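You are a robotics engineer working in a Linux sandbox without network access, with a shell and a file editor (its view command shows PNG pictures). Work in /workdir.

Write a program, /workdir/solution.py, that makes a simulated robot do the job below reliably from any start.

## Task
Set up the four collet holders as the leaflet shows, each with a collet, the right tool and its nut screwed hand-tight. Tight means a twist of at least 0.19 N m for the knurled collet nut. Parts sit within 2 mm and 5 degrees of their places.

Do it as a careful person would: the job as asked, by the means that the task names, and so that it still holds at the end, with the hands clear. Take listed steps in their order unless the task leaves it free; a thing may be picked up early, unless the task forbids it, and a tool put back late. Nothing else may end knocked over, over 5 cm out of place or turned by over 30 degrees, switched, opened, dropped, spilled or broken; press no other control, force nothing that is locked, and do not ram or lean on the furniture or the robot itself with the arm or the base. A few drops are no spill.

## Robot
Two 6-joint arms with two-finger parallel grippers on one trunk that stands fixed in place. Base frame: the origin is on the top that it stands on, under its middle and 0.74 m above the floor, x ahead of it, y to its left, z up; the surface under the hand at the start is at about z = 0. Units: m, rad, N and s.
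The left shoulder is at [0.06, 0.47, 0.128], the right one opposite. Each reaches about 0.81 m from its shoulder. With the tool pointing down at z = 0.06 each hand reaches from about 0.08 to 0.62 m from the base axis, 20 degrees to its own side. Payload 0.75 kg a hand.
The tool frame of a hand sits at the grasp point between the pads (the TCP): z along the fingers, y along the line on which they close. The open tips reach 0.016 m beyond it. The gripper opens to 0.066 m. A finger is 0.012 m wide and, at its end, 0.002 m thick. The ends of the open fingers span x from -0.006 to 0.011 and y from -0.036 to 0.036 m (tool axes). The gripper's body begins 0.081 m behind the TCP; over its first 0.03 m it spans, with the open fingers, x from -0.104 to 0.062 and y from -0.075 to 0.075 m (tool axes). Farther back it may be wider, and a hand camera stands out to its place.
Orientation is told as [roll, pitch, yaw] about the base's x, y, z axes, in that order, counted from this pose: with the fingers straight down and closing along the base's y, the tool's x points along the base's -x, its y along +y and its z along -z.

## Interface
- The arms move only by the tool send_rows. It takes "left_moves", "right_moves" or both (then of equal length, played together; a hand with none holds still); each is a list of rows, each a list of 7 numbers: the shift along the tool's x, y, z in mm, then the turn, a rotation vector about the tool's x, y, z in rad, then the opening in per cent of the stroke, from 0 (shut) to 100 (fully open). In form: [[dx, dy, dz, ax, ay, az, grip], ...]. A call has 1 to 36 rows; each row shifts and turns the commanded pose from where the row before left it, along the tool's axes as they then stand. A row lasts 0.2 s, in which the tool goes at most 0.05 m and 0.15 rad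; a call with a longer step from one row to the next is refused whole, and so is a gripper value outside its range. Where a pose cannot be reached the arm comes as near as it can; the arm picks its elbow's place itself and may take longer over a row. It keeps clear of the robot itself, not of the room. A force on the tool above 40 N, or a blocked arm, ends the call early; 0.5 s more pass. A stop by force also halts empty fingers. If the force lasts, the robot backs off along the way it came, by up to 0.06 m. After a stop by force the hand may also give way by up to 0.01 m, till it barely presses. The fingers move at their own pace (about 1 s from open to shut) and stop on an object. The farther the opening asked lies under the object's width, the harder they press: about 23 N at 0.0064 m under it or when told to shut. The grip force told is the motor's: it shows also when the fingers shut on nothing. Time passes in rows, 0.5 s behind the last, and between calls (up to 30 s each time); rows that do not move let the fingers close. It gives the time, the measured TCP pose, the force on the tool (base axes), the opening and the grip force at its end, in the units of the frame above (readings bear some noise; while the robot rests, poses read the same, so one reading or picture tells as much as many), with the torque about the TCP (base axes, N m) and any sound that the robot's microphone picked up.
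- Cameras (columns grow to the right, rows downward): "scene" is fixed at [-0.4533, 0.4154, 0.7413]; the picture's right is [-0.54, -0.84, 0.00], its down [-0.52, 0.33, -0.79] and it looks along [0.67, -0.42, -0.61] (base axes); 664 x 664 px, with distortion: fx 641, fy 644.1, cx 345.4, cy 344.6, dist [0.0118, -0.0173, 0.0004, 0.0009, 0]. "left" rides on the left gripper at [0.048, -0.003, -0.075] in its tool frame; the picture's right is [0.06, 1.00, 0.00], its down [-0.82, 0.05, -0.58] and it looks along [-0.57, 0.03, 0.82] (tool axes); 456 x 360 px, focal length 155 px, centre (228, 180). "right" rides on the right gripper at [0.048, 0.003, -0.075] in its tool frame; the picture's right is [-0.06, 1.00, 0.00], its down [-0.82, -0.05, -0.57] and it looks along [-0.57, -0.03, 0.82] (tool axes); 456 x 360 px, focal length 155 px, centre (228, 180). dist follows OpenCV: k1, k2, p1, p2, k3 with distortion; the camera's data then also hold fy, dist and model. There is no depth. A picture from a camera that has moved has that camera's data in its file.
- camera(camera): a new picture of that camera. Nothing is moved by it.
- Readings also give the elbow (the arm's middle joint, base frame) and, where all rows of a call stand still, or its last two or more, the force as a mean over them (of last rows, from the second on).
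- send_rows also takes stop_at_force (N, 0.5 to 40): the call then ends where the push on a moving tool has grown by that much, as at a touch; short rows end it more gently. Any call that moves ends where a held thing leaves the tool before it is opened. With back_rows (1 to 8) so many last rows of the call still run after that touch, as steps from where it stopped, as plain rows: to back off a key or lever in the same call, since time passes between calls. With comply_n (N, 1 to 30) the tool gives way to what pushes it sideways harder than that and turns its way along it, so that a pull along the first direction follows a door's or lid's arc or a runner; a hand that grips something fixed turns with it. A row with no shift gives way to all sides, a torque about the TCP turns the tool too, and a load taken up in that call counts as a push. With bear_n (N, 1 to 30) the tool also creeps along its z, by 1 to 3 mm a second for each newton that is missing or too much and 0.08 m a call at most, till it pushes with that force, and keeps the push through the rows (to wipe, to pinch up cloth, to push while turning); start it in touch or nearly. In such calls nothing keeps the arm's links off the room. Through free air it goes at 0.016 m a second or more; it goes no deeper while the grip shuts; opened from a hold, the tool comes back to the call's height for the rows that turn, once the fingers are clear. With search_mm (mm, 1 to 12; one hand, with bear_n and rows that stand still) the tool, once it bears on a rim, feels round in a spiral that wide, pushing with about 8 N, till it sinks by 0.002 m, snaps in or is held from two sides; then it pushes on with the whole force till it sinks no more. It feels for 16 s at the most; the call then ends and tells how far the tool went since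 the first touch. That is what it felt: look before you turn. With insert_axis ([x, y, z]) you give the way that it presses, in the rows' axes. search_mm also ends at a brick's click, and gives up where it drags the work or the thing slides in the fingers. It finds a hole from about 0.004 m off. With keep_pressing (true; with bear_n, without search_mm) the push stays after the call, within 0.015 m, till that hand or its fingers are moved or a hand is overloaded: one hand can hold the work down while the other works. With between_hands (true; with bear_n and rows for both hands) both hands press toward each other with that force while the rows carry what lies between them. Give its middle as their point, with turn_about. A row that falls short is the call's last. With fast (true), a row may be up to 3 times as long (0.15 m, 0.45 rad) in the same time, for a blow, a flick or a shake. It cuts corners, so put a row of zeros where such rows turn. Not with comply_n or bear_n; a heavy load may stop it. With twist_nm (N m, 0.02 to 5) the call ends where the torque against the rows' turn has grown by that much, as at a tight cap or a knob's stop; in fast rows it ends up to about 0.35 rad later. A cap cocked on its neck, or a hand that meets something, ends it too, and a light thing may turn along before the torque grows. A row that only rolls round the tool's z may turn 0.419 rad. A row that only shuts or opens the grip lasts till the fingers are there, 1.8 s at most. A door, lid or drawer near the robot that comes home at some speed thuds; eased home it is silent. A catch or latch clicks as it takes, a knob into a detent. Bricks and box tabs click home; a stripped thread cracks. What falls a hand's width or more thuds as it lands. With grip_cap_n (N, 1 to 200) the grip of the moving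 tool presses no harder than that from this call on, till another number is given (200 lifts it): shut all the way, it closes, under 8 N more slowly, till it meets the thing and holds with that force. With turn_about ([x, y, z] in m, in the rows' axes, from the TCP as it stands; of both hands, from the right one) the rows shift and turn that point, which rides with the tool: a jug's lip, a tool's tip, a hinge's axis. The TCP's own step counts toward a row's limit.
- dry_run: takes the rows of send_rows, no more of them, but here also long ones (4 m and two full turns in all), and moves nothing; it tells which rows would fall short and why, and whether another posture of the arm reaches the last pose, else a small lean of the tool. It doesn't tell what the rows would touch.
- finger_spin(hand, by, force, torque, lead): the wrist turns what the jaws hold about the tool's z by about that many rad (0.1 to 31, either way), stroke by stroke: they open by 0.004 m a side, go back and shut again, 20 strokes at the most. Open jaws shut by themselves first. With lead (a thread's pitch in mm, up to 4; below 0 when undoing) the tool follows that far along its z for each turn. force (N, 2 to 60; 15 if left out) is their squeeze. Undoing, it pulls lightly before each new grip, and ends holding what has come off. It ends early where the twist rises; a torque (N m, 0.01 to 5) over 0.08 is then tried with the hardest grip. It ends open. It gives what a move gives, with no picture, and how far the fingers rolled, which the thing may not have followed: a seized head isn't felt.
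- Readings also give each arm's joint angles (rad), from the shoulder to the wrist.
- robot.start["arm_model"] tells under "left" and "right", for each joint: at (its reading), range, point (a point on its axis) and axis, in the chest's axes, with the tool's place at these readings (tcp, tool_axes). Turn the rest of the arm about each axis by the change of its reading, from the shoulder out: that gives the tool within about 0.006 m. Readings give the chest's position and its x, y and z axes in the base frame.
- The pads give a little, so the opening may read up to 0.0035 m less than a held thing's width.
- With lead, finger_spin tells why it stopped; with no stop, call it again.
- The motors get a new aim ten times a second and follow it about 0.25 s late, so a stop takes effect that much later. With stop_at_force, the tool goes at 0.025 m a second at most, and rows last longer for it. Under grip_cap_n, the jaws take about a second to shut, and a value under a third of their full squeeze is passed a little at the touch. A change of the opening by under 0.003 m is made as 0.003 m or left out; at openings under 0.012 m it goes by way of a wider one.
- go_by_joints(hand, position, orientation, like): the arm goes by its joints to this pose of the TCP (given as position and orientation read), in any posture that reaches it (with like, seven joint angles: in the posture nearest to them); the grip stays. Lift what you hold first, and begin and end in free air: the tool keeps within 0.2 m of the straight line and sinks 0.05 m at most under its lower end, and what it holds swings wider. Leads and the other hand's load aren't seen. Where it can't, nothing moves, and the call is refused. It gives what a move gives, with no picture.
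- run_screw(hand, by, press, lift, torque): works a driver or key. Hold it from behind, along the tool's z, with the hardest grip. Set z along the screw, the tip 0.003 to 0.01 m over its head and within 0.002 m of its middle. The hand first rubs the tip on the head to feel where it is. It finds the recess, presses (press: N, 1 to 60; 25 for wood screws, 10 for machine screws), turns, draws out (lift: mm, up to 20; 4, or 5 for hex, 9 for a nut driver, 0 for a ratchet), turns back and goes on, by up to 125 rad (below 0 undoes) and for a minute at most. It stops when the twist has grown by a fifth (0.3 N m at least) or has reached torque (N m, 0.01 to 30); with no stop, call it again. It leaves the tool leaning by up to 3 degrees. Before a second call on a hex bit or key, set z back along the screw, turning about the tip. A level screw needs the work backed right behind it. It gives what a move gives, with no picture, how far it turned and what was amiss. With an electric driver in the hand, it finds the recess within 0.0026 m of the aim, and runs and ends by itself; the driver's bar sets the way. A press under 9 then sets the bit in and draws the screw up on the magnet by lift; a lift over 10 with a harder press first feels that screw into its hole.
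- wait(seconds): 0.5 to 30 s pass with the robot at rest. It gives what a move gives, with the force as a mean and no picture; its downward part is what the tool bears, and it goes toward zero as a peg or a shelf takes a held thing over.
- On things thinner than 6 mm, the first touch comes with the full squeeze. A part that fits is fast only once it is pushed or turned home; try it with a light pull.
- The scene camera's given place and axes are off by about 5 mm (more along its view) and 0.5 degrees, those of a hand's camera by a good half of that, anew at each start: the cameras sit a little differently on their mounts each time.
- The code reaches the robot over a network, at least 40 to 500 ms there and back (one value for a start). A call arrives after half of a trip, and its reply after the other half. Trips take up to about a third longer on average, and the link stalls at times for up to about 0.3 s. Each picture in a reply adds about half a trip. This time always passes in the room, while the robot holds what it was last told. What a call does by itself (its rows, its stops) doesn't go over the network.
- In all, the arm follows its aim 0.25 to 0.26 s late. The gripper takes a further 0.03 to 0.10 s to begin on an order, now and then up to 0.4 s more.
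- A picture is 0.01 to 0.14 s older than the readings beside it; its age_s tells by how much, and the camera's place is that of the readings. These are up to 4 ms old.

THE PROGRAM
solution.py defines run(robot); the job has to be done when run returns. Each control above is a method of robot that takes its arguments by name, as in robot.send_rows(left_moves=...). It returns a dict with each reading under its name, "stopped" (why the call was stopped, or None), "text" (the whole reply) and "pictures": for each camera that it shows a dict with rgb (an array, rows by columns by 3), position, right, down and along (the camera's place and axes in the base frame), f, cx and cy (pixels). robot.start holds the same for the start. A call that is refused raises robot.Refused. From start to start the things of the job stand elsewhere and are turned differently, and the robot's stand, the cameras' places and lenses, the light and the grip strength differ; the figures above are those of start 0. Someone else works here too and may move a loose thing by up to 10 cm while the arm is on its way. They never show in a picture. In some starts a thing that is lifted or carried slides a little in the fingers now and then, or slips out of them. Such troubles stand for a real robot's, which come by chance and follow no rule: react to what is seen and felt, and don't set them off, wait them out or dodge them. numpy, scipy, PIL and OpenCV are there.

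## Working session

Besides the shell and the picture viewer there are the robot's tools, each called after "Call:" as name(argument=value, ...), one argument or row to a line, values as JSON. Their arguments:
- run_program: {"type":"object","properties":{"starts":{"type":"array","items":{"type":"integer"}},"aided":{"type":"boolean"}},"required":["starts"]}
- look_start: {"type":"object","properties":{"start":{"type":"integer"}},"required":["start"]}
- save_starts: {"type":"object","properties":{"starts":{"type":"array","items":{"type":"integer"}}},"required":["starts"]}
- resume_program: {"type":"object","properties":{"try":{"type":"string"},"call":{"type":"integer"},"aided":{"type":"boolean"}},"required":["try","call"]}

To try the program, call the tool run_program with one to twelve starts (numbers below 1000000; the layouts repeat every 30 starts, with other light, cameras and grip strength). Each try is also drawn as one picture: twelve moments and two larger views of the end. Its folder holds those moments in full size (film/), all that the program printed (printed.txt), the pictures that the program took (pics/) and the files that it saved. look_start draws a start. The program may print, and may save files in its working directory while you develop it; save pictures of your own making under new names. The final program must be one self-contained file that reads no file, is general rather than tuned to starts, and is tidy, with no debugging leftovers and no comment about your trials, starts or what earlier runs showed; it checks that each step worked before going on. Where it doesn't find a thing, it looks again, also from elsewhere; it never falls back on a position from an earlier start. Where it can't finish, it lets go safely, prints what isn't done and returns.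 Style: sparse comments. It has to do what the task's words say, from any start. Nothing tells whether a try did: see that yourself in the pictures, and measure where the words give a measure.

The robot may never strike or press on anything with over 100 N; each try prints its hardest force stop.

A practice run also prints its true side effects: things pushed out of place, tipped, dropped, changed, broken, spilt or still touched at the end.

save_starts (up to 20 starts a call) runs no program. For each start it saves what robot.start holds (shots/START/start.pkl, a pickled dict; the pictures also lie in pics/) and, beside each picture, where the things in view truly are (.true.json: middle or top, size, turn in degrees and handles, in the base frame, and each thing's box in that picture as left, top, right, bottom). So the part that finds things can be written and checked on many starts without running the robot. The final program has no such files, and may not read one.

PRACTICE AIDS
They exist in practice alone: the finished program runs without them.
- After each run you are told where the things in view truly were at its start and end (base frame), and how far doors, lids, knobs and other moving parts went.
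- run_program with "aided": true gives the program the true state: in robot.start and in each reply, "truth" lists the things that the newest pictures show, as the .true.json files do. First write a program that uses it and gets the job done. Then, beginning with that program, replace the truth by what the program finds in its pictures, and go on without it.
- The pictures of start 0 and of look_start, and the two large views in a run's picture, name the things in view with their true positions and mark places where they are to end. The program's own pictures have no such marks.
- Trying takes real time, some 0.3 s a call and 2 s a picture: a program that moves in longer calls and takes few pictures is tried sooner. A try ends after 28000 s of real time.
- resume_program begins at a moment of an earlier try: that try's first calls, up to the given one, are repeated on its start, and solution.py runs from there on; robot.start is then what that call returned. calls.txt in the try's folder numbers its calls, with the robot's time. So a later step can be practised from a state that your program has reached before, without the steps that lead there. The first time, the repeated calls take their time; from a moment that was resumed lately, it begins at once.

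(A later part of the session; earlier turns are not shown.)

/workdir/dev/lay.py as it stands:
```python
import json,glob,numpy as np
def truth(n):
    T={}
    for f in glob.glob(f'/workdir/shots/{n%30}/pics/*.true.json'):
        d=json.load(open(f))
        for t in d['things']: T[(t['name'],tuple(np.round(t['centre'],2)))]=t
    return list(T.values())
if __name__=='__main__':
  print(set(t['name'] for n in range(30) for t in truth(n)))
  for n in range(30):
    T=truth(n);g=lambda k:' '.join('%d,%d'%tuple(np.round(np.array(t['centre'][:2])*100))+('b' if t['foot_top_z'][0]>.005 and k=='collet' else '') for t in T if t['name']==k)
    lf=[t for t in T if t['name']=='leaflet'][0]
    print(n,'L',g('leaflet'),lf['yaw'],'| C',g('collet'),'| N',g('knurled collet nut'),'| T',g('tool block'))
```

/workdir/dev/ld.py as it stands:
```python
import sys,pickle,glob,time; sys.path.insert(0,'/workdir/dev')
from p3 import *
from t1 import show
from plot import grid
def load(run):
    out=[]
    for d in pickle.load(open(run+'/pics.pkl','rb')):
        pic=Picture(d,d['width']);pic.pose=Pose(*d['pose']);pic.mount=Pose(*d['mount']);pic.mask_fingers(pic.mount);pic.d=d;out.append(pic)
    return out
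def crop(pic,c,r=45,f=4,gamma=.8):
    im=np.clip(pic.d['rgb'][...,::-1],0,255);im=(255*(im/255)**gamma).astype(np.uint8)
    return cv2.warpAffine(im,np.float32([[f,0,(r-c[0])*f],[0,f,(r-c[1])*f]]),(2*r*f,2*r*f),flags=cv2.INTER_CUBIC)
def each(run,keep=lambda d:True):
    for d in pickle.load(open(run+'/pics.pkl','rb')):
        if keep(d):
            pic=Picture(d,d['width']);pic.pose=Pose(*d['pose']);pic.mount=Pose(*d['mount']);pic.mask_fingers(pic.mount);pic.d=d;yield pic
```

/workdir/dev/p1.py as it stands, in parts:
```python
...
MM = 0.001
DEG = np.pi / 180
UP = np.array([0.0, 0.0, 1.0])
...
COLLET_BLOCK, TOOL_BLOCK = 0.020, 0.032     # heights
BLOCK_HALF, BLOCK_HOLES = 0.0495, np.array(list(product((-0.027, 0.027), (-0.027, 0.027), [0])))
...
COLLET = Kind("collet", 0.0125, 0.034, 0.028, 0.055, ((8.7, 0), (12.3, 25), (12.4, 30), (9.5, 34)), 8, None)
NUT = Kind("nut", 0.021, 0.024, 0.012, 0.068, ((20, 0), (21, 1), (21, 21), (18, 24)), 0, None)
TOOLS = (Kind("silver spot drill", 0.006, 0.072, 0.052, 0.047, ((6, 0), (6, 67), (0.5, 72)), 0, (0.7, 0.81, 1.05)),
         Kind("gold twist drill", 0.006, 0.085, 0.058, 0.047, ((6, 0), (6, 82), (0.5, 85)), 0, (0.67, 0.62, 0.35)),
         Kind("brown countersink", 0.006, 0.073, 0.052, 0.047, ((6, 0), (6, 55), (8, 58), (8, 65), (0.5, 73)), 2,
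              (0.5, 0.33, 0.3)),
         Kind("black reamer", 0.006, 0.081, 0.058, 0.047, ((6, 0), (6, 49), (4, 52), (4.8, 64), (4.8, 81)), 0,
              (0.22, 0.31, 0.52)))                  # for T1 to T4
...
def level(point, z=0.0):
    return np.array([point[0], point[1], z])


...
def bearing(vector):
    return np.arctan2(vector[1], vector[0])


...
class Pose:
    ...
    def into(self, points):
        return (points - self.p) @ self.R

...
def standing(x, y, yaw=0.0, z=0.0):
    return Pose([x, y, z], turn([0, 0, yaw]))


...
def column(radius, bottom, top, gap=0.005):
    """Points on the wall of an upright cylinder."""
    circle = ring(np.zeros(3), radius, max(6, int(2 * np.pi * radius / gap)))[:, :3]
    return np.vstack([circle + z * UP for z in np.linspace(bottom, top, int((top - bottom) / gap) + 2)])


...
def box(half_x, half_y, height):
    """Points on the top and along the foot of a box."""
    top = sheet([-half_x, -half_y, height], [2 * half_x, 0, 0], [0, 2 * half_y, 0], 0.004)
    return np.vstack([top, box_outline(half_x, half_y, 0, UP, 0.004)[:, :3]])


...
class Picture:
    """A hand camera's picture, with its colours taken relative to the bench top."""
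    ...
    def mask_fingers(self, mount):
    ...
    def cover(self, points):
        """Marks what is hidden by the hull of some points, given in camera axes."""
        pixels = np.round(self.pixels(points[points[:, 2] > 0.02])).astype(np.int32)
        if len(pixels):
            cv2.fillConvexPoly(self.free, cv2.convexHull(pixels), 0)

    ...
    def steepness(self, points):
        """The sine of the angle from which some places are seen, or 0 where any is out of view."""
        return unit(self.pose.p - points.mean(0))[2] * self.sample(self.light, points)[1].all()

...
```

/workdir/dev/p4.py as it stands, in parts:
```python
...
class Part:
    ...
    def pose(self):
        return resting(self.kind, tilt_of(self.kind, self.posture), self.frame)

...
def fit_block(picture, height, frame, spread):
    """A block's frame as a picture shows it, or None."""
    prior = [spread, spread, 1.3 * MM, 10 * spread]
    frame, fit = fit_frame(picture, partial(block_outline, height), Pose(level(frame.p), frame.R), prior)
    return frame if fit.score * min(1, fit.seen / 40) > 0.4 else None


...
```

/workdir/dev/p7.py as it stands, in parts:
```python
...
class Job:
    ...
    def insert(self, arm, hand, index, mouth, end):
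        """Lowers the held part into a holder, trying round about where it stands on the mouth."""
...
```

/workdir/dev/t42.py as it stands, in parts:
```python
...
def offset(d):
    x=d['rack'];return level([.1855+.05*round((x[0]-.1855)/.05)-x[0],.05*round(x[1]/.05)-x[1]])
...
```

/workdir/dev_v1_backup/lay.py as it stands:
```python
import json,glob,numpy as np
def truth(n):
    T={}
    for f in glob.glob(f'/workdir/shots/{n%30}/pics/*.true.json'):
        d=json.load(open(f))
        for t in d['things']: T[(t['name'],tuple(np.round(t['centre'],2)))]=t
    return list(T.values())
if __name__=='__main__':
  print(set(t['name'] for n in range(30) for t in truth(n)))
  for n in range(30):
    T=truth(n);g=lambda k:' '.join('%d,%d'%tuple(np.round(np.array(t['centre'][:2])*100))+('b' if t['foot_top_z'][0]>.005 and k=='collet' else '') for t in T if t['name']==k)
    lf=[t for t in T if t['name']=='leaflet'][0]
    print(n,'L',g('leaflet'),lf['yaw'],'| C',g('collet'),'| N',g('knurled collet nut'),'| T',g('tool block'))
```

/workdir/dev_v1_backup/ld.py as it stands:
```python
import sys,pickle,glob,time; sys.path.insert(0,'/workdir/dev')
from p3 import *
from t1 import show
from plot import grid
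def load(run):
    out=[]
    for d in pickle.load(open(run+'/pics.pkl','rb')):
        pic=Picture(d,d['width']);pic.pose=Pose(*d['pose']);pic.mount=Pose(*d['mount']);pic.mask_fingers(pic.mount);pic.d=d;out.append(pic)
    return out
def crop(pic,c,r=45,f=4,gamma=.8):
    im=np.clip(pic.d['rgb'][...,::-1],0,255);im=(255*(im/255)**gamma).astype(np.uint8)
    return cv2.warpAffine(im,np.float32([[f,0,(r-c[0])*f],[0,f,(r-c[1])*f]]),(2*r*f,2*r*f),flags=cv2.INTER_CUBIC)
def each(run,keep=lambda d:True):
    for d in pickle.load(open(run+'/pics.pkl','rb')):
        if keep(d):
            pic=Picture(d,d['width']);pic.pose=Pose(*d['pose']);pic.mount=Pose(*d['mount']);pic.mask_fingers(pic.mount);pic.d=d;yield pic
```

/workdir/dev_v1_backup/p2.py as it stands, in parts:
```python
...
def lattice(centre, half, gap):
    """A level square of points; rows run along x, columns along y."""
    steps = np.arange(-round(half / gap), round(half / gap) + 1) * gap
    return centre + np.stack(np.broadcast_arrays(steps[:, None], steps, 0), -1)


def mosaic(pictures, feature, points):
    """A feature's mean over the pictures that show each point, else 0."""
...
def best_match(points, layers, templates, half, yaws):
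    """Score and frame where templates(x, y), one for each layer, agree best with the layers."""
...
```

View /workdir/v/a.png

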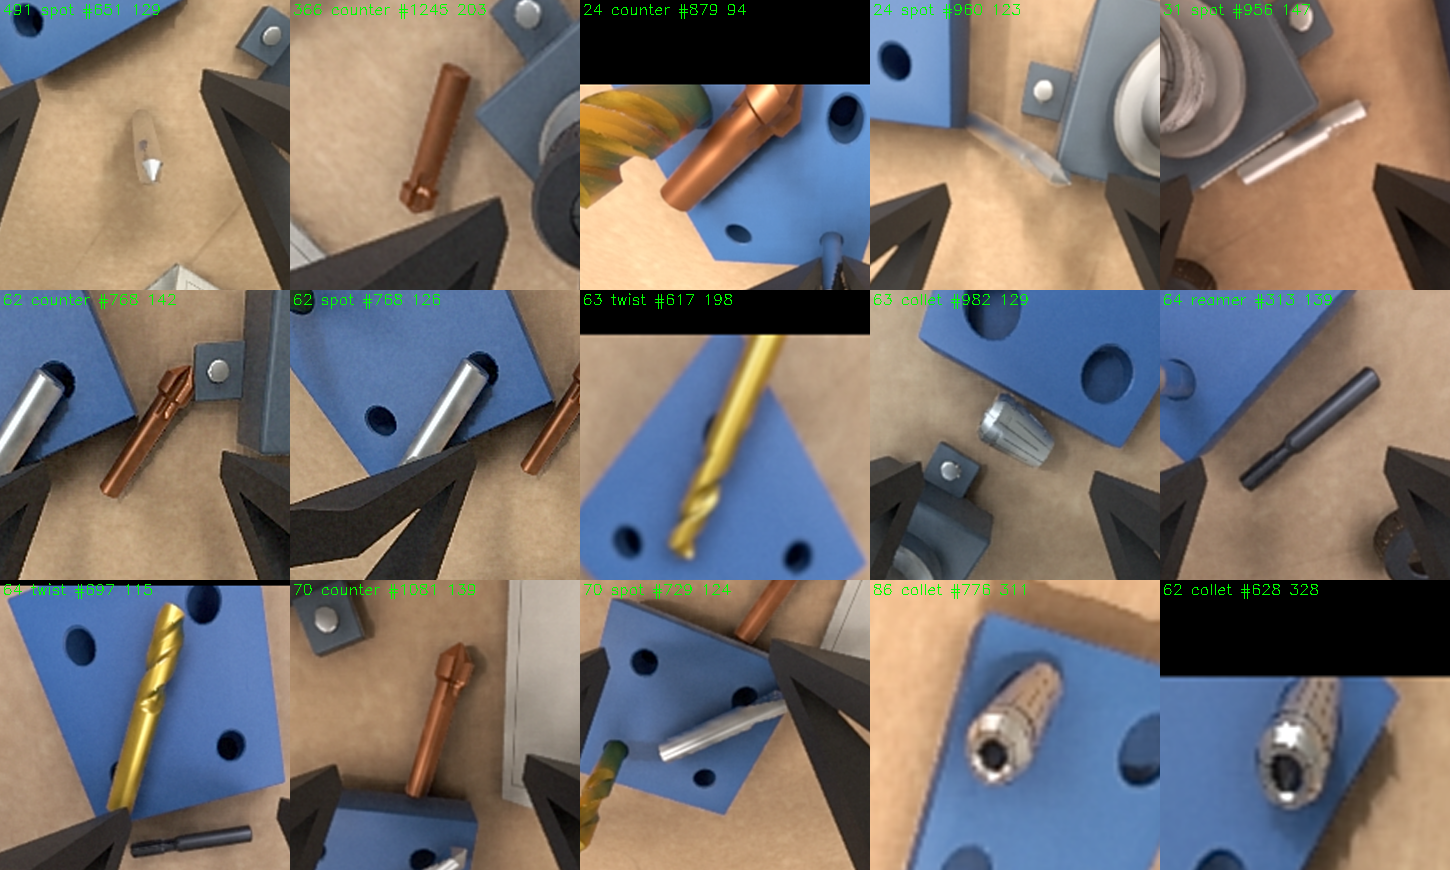

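```bash
cd /workdir
grep -h "TRUTH SEATED" runs/026_*/log.txt | grep -v "tilt [0-3] " | cut -c1-130; echo; grep -h "^LYING" runs/026_*/log.txt | sed 's/ \[.*//' | awk '$NF>=0.5' | sort | uniq -c | awk '{printf "%s:%s:%s ", $1,$3,$NF}'; echo; echo 366; grep -A400 "^DROP brown" runs/026_start366/log.txt | grep "^DROP\|^SEARCH\|^LYING\|^SURVEY\|no view\|^leaflet" | head -24 | cut -c1-150; echo 86; grep -B14 -m1 "passed its limit" runs/026_start86/log.txt | grep -v "^  fit" | cut -c1-190
```

```text
1:black:0.86 1:black:0.90 2:black:0.91 3:black:0.92 4:brown:0.74 3:brown:0.75 4:brown:0.76 3:brown:0.77 1:brown:0.78 1:collet:0.50 1:collet:0.52 3:collet:0.77 3:collet:0.78 3:collet:0.89 4:collet:0.90 1:collet:0.91 2:gold:0.63 1:gold:0.81 1:silver:0.62 1:silver:0.68 1:silver:0.71 1:silver:0.74 1:silver:0.75 1:silver:0.76 1:silver:0.80 1:silver:0.87 1:silver:0.88 1:silver:0.89 1:silver:0.90 1:silver:0.91 
366
DROP brown countersink 2 7 17 [ 251.54 -218.28  188.32]
leaflet (array([365., -80.,   0.]), np.float64(-12.0)) rack [182.61   4.29   9.79]
SEARCH brown countersink 0.45 [397.  93.   0.]
LYING brown countersink score 0.44 [397.  93.   0.] 77.34930234266113
SEARCH brown countersink 0.44 [ 325. -246.    0.]
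LYING brown countersink score 0.43 [ 324. -250.    0.] -102.16899219112956
SEARCH brown countersink 0.44 [ 346. -144.    0.]
LYING brown countersink score 0.40 [ 342. -163.    0.] -102.16899219112956
SEARCH brown countersink 0.43 [364. -60.   0.]
LYING brown countersink score 0.42 [363. -66.   0.] -102.16899219112956
SEARCH brown countersink 0.40 [382.  27.   0.]
LYING brown countersink score 0.42 [387.  48.   0.] -102.16899219112956
SURVEY missing [0, 0, 0, 1, 0, 0]
leaflet (array([365., -80.,   0.]), np.float64(-12.0)) rack [182.61   4.29   9.79]
SEARCH brown countersink 0.44 [ 325. -246.    0.]
LYING brown countersink score 0.44 [ 324. -250.    0.] -102.16899219112956
SEARCH brown countersink 0.44 [ 346. -144.    0.]
LYING brown countersink score 0.40 [ 342. -162.    0.] -102.16899219112956
SEARCH brown countersink 0.43 [364. -57.   0.]
LYING brown countersink score 0.42 [363. -66.   0.] -102.16899219112956
SEARCH brown countersink 0.43 [397.  93.   0.]
LYING brown countersink score 0.43 [397.  95.   0.] 77.34930234266113
SEARCH brown countersink 0.41 [382.  24.   0.]
LYING brown countersink score 0.42 [387.  47.   0.] -102.16899219112956
86
TRUTH gripped twist drill centre-mine [-1.46 -0.78 -0.11] tilt 90 mine 90 at [0.137, -0.224, 0.006]
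  #496 send_rows r 5  t 564.0 p [ 130.9 -217.    56.3] F [-0.2, 0.1, -6.5] w 0.011 31.0  tw -0.05 
HOLD gold twist drill 0.0 score 0.47
TRUTH lifted twist drill centre-mine [-0.98 -1.5  -0.61] tilt 89 mine 90 at [0.135, -0.229, 0.046]
  #499 send_rows r 26  t 570.2 p [  64.3 -269.    78.4] F [-0.1, 6.2, -2.8] w 0.011 31.1  tw 0.14 
  #500 send_rows r 4  t 571.6 p [  63.4 -272.5   30.3] F [0.3, 1.4, 3.5] w 0.011 30.8  tw -0.02 
  #501 send_rows r 1  t 572.4 p [  62.5 -272.6   21.5] F [-0.4, 1.1, 3.8] w 0.011 30.8  tw -0.04 
   lower z 11.5 push 0.0 off [0.02 0.02] tilt [ 0.   -0.16]
  #502 send_rows r 1  t 573.2 p [  62.1 -271.8   18.4] F [0.3, 1.8, 3.8] w 0.011 30.8  tw -0.07 
   lower z 8.3 push 0.0 off [-0.05  0.52] tilt [-0.06 -0.17]
  #503 send_rows r 1  t 574.0 p [  62.1 -273.4   16.3] F [-1.2, 0.2, 12.1] w 0.011 30.5  tw -0.06 
   lower z 6.4 push 1.0 off [-0.23 -0.46] tilt [-0.31 -0.07]
  #504 send_rows r 1  t 574.9 p [  62.  -273.1   16.2] F [-1.9, -6.4, 31.9] w 0.011 30.9  tw -0.06 
   lower z 5.8 push 3.4 off [-0.01 -0.65] tilt [-0.68  0.01]
  #505 send_rows r 1  t 575.9 p [  62.  -273.1   16.3] F [1.5, -0.5, 2.1] w 0.011 30.6 stopped in row 1 (right hand): the force on the tool passed its limit at 46 N (the readings are from af
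```

```bash
cd /workdir/dev && cat > t43.py <<'E'
from ld import *
from t42 import offset
import p4; p4.trace=lambda *a:None
from p4 import *
S=pickle.load(open('fallen.pkl','rb'))
KN={'spot':TOOLS[0],'twist':TOOLS[1],'counter':TOOLS[2],'reamer':TOOLS[3],'collet':COLLET}
def mk(d):
    pic=Picture(d,d['width']);pic.pose=Pose(*d['pose']);pic.mount=Pose(*d['mount']);pic.mask_fingers(pic.mount);pic.d=d;return pic
def block_of(d,name):
    t=[t for t in d['truth'] if t['name']==name]
    if not t: return None
    t=t[0];key=[k for k in t if 'yaw' in k or 'turn' in k][0]
    return standing(*(np.array(t['centre'])-offset(d))[:2],t[key]*DEG)
def guess(pic,kind,block,height,var):
    radii, heights = np.transpose(kind.profile) * MM;gap=MM
    warm = kind in TOOLS and kind.colour[0] > kind.colour[2]
    shown = 1.0 if kind is NUT else 0.75
    def templates(x, y):
        beyond = np.maximum(abs(y) - shown * np.interp(x + kind.height / 2, heights, radii), abs(x) - kind.height / 2)
        inside = np.clip(0.5 - beyond / gap, 0, 1)
        around = (1 - inside) * (beyond < 0.008)
        return [inside / inside.sum() - around / around.sum()]
    view=copy(pic);view.free=pic.free.copy();view.cover(view.pose.into(block.out(box(BLOCK_HALF-2*MM,BLOCK_HALF-2*MM,0))+height*UP))
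    top=view.free<pic.free
    tint=np.clip((-pic.cold if warm else pic.cold) / 0.06 - 1.5, -1, 1)
    nb=np.clip((0.47-pic.cold)/0.04,-1,1)
    f={0:np.minimum(tint,nb),1:np.where(top,nb,np.minimum(tint,nb)),2:np.where(top,nb,0),3:np.where(top,nb,np.minimum(np.minimum(tint,nb),0))}[var]
    points = lattice(level(block.p, height+1.3 * kind.radius), .09, gap)
    layer = mosaic([pic], lambda v:f, points)
    return best_match(points, [layer], templates, kind.height / 2 + kind.radius + 0.008, np.arange(0, 2 * np.pi, 100 * gap))
if __name__=='__main__':
  print(S[24,'counter'][1][0]['truth'][0])
  for key in [(24,'counter'),(62,'spot'),(63,'twist'),(64,'twist'),(70,'spot'),(86,'collet'),(62,'collet')]:
    c,D=S[key];kind=KN[key[1]];h=COLLET_BLOCK if kind is COLLET else TOOL_BLOCK;n=0
    for d in D:
        b=block_of(d,'collet block' if kind is COLLET else 'tool block')
        if b is None or d['width']<.05: continue
        pic=mk(d);cc=np.array(c)-offset(d)
        if pic.steepness(cc+column(.03,0,.001))<.7: continue
        fb=fit_block(pic,h,b,5*MM);sh=(fb.p-b.p) if fb else 0;b=fb or b
        out=[guess(pic,kind,b,h,v) for v in range(4)]
        print(key,d['n'],'%.0f'%(1000*norm(pic.pose.p-cc)),fb is not None,' | '.join('%.2f e%2.0f %4.0f'%(s,1000*norm((f.p-cc-sh)[:2]),bearing(f.R[:,0])/DEG) for s,f in out));n+=1
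        if n==3: break
E
OMP_NUM_THREADS=1 timeout 550 python3 t43.py; grep -h "^FLOOR" ../runs/026_*/log.txt | tr '\n' ' '
```

```text
{'name': 'collet', 'centre': [0.285, -0.09, 0.072], 'size': [0.025, 0.025, 0.034], 'yaw': -4.0, 'tilt': 0, 'foot_top_z': [0.055, 0.089]}
(24, 'counter') 842 118 True 0.69 e 1  132 | 0.64 e 3  132 | 0.62 e 3  132 | 0.65 e 3  132
(24, 'counter') 746 119 True 0.63 e 2  138 | 0.60 e 3  138 | 0.59 e 3  138 | 0.61 e 2  138
(24, 'counter') 981 117 True 0.56 e 2  138 | 0.58 e 3  138 | 0.57 e 3  138 | 0.59 e 3  138
(62, 'spot') 1430 207 True 0.83 e 2  138 | 0.83 e 2  138 | 0.58 e 1  -45 | 0.70 e 0  -45
(62, 'spot') 726 205 True 0.84 e 2  138 | 0.84 e 2  138 | 0.58 e 0  -45 | 0.71 e 0  -45
(62, 'spot') 907 208 True 0.84 e 2  138 | 0.84 e 2  138 | 0.57 e 1  -45 | 0.70 e 0  -45
(63, 'twist') 714 198 True 0.79 e 2 -154 | 0.73 e 1 -154 | 0.58 e 3 -154 | 0.67 e 2 -154
(63, 'twist') 934 198 True 0.81 e 1 -154 | 0.71 e 1 -154 | 0.57 e 3 -154 | 0.66 e 2 -154
(63, 'twist') 614 199 True 0.76 e 2 -154 | 0.71 e 1 -154 | 0.57 e 3 -154 | 0.65 e 1 -154
(64, 'twist') 697 115 True 0.81 e 2   80 | 0.74 e 1 -102 | 0.73 e 1   80 | 0.74 e 1 -102
(64, 'twist') 932 119 True 0.67 e 4   80 | 0.67 e 4  -96 | 0.63 e 3  -96 | 0.67 e 4  -96
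(64, 'twist') 833 119 True 0.69 e 3   80 | 0.67 e 2  -96 | 0.64 e 4   80 | 0.67 e 2  -96
(70, 'spot') 1070 125 True 0.81 e 2   23 | 0.81 e 2   23 | 0.76 e 4 -154 | 0.81 e 4 -154
(70, 'spot') 639 126 True 0.75 e 3   23 | 0.75 e 3   23 | 0.74 e 3   23 | 0.75 e 3   23
(70, 'spot') 815 128 True 0.77 e 4 -154 | 0.77 e 4 -154 | 0.73 e 5 -154 | 0.77 e 5 -154
(86, 'collet') 776 311 True 0.59 e 2   74 | 0.77 e 1 -119 | 0.77 e 1 -119 | 0.78 e 2 -119
(86, 'collet') 634 313 True 0.63 e 5 -142 | 0.75 e 1 -119 | 0.75 e 1 -119 | 0.76 e 1 -119
(86, 'collet') 384 310 True 0.60 e 2   74 | 0.75 e 2   74 | 0.75 e 2   69 | 0.76 e 2 -119
(62, 'collet') 1125 316 True 0.75 e 2  132 | 0.75 e 2  132 | 0.75 e 2  132 | 0.75 e 2  132
(62, 'collet') 505 316 True 0.77 e 3  132 | 0.76 e 3  132 | 0.76 e 3  132 | 0.76 e 3  132
(62, 'collet') 1413 316 True 0.75 e 4  132 | 0.75 e 3  132 | 0.75 e 3  132 | 0.75 e 3  132
FLOOR 2.3 FLOOR 4.1 FLOOR 0.1 FLOOR 1.6 FLOOR 1.8 
```

```bash
cd /workdir && grep -A900 "^DROP silver" runs/026_start62/log.txt | grep "^DROP\|^TOOLS\|^LYING\|^SURVEY\|noted spot\|^TROUBLE" | head -14 | cut -c1-150; echo; grep -h "^TOOLS" runs/026_*/log.txt | sort | uniq -c | sort -k1,1nr | head -0; grep -h "TRUTH noted \(spot\|twist\|counter\|reamer\)" runs/026_*/log.txt | grep "mine 0 " | grep -v "tilt [0-9] " | cut -c1-140 | sort | uniq -c; sed -n 1,60p dev/mock.py
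```

```text
DROP silver spot drill 0 5 25 [ 274.39 -187.77  298.69]
TROUBLE silver spot drill 0 the silver spot drill slipped out
TOOLS ['gold', None, None, None] [2.54 3.54]
LYING silver spot drill score 0.68 [501. 168.   0.] -179.51829453379068
TRUTH noted spot drill centre-mine [-194.36 -380.06   32.  ] tilt 90 mine 90 at [0.312, -0.212, 0.038]
LYING brown countersink score 0.76 [ 306. -156.    0.] 143.2394487827058
SURVEY missing [0, 0, 0, 0, 0, 0]
TROUBLE silver spot drill 0 no silver spot drill is within reach
TOOLS ['gold', None, None, None] [2.11 3.1 ]
LYING silver spot drill score 0.62 [ 470. -250.    0.] 177.6169164905552
TRUTH noted spot drill centre-mine [-163.36   37.94   32.  ] tilt 90 mine 90 at [0.312, -0.212, 0.038]
LYING brown countersink score 0.75 [ 306. -157.    0.] 143.2394487827058
SURVEY missing [0, 0, 0, 0, 0, 0]
TROUBLE silver spot drill 0 no silver spot drill is within reach

      1 TRUTH noted reamer centre-mine [-39.11  36.57 -42.59] tilt 90 mine 0 at [0.113, -0.151, 0.006]
import sys,pickle,time;sys.path.insert(0,'/workdir/dev')
import builtins
VERB=[0]
builtins.log=lambda *a:print(*a) if VERB[0] else None
builtins.say=builtins.trace=builtins.keep=lambda *a,**k:None
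from p7 import *
from lay import truth
np.set_printoptions(suppress=True,precision=0,linewidth=220)
NAMES={'collet':COLLET,'knurled collet nut':NUT,**{k.name.split(' ',1)[1]:k for k in TOOLS}}
class Robot:
    class Refused(Exception):pass
    def __init__(s,n): s.start=pickle.load(open(f'/workdir/shots/{n}/start.pkl','rb'));s.n=0
    def dry_run(s,**k): s.n+=1;return "every row is in reach"
def play(self,commands):
    self.rows([a for a,_ in commands])
    self.aim,self.slack=commands[-1];self.q=self.aim-self.slack
Arm.play=play;Arm.look=lambda s:None
def make(n):
    r=Robot(n);job=Job(r);b=job.bench;T=truth(n);job.robot=r
    b.calibration.x[:3]=RACKS[n%30]
    for t in T:
        c=np.array(t['centre'])
        if t['name']=='leaflet':
            f=standing(*c[:2],(t['yaw']%180-90)*DEG);b.leaflet=f@standing(-.0965,0)
        elif 'block' in t['name']: b.blocks[TOOL_BLOCK if 'tool' in t['name'] else COLLET_BLOCK]=standing(*c[:2],t['yaw']*DEG)
        elif t['name'] in NAMES:
            b.parts.append(Part(NAMES[t['name']],standing(*c[:2],z=t['foot_top_z'][0])) if t['tilt']<10 else Part(COLLET,standing(*c[:2],-.09),LYING))
    return job
def do(job,kind,index):
    b,P=job.bench,job.planner;out=''
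    for _ in range(4):
        p=P.plan(kind,index);arm=p.arm;arm.opening=opening_for(kind)
        g=[1000*hand_gap(h,opening_for(kind),b.points(p.part)) for h in(p.take,p.put)]
        P.travel(arm,arm.above(p.take,headway(p.part,p.take)+.035),p.part);arm.move(p.take);b.parts.remove(p.part)
        arm.part,arm.gripped,arm.opening,arm.width=p.part,p.held,0,2*kind.radius;arm.rise(.045)
        out+='%s%.0f%s'%(arm.side[0],np.arctan2(-p.held.R[0,2],-p.held.R[2,2])/DEG,'' if min(g)>12 else '(%.0f,%.0f)'%tuple(g))
        P.travel(arm,arm.above(p.put,.06 if p.stop is not None else b.rim(index)+(.041 if kind in FLUTED else .026)-kind.seat));arm.move(p.put);arm.part=None;arm.opening=opening_for(kind);arm.rise(.02)
        if p.stop is None: b.loads[index].append(kind);return out
        pose=p.put@p.held;b.parts.append(Part(kind,standing(*pose.out(kind.height/2*UP)[:2],bearing(pose.R[:,2])),p.stop));out+='>'
    raise Trouble('loop '+out)
STEPS=[(COLLET,i) for i in(3,2,1,0)]+[(TOOLS[i],i) for i in(3,2,0,1)]+[(NUT,i) for i in range(4)]
RACKS=pickle.load(open('/workdir/dev/racks.pkl','rb'))
if __name__=='__main__':
  for n in eval(sys.argv[1]):
    job=make(n);t0=time.time();o=[]
    for kind,i in STEPS:
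        try: o.append(do(job,kind,i))
        except Trouble as t: o.append('!'+str(t));job.arms[0].part=job.arms[1].part=None
    print(n,' '.join(o),'%.0fs %d'%(time.time()-t0,job.robot.n),flush=True)
```

```bash
cd /workdir && grep -h -A1 "^LYING" runs/026_*/log.txt | grep -B1 "TRUTH noted" | grep -v "^--" | paste - - | awk '{print}' | sed 's/TRUTH noted.*centre-mine/ err/' | cut -c1-150 | sed 's/\.[0-9]\{6,\}//' | awk '!s[$2 $3 $NF $(NF-1)]++'; grep "^leaflet" runs/026_start62/log.txt | cut -c1-80 | uniq; python3 - <<'E'
import sys;sys.path.insert(0,'/workdir/dev')
from lay import truth
print([t for t in truth(2) if t['name']=='leaflet'])
E
```

```text
LYING collet score 0.89 [388.37 186.32   0.  ] -4	 err [ 1.56 -1.72 -0.07] tilt 82 mine 82 at [0.387, 0.184, 0.011]
LYING collet score 0.90 [419. 234.   0.] 120	 err [ 0.3   0.91 -0.07] tilt 82 mine 82 at [0.416, 0.234, 0.011]
LYING collet score 0.90 [152. 188.   0.] -165	 err [-0.8  -1.18 -0.07] tilt 82 mine 82 at [0.148, 0.186, 0.011]
LYING silver spot drill score 0.75 [ 319. -228.    0.] -110	 err [-2.86 -0.76 21.  ] tilt 50 mine 90 at [0.314, -0.23, 0.027]
LYING collet score 0.90 [298. 255.   0.] 34	 err [ 2.93  0.29 -0.07] tilt 82 mine 82 at [0.3, 0.252, 0.011]
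LYING black reamer score 0.86 [ 111. -168.    0.] 22	 err [-2.59  1.63 -0.  ] tilt 90 mine 90 at [0.107, -0.17, 0.006]
LYING black reamer score 0.91 [ 301. -371.    0.] -67	 err [-6.59 -0.37 -0.  ] tilt 90 mine 90 at [0.293, -0.375, 0.006]
LYING silver spot drill score 0.90 [ 195. -140.    0.] 88	 err [-2.78 -3.31 -0.  ] tilt 90 mine 90 at [0.191, -0.147, 0.006]
LYING collet score 0.89 [341.32 180.17   0.  ] 57	 err [ 2.45  0.   -0.07] tilt 82 mine 82 at [0.346, 0.176, 0.011]
LYING silver spot drill score 0.71 [ 536. -185.    0.] 166	 err [-126.72  -79.46   30.  ] tilt 0 mine 90 at [0.409, -0.257, 0.036]
LYING collet score 0.91 [163. 277.   0.] -142	 err [-2.51 -0.28 -0.07] tilt 82 mine 82 at [0.164, 0.277, 0.011]
LYING brown countersink score 0.74 [ 306. -157.    0.] 143	 err [-0.11  0.86 -0.27] tilt 88 mine 88 at [0.311, -0.156, 0.007]
LYING silver spot drill score 0.68 [501. 168.   0.] -179	 err [-194.36 -380.06   32.  ] tilt 90 mine 90 at [0.312, -0.212, 0.038]
LYING collet score 0.77 [302. 154.   0.] -176	 err [-0.55 -0.52 -0.07] tilt 82 mine 82 at [0.304, 0.156, 0.011]
LYING black reamer score 0.92 [ 105. -154.    0.] 22	 err [ 1.    1.57 -0.  ] tilt 90 mine 90 at [0.113, -0.151, 0.006]
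LYING brown countersink score 0.77 [ 367. -329.    0.] 54	 err [-0.67 -0.5  -0.27] tilt 88 mine 88 at [0.366, -0.328, 0.007]
LYING collet score 0.90 [ 90. 190.   0.] 2	 err [ 0.12  1.57 -0.07] tilt 82 mine 82 at [0.096, 0.191, 0.011]
LYING gold twist drill score 0.81 [ 131. -221.    0.] -76	 err [-1.83 -0.63 -0.  ] tilt 90 mine 90 at [0.136, -0.224, 0.006]
LYING gold twist drill score 0.63 [  89. -215.    0.] 174	 err [-0.83 -3.63 -0.  ] tilt 90 mine 90 at [0.095, -0.221, 0.006]
LYING gold twist drill score 0.63 [  75. -223.    0.] 171	 err [-0.77 -3.52 -0.  ] tilt 90 mine 90 at [0.081, -0.229, 0.006]
leaflet (array([440., -35.,   0.]), np.float64(-2.0)) rack [281.95  49.81 -10.6 
leaflet (array([440., -40.,   0.]), np.float64(-2.0)) rack [281.99  49.72 -10.82
leaflet (array([440., -35.,   0.]), np.float64(-2.0)) rack [280.39  49.86  -4.88
leaflet (array([435., -45.,   0.]), np.float64(0.0)) rack [280.39  49.86  -4.88]
leaflet (array([435., -45.,   0.]), np.float64(0.0)) rack [280.14  49.94  -4.26]
leaflet (array([440., -35.,   0.]), np.float64(-2.0)) rack [280.14  49.94  -4.26
leaflet (array([435., -45.,   0.]), np.float64(0.0)) rack [280.14  49.94  -4.26]
leaflet (array([435., -40.,   0.]), np.float64(0.0)) rack [279.98  49.99  -3.99]
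leaflet (array([435., -45.,   0.]), np.float64(0.0)) rack [279.63  49.88  -4.91]
[]
```

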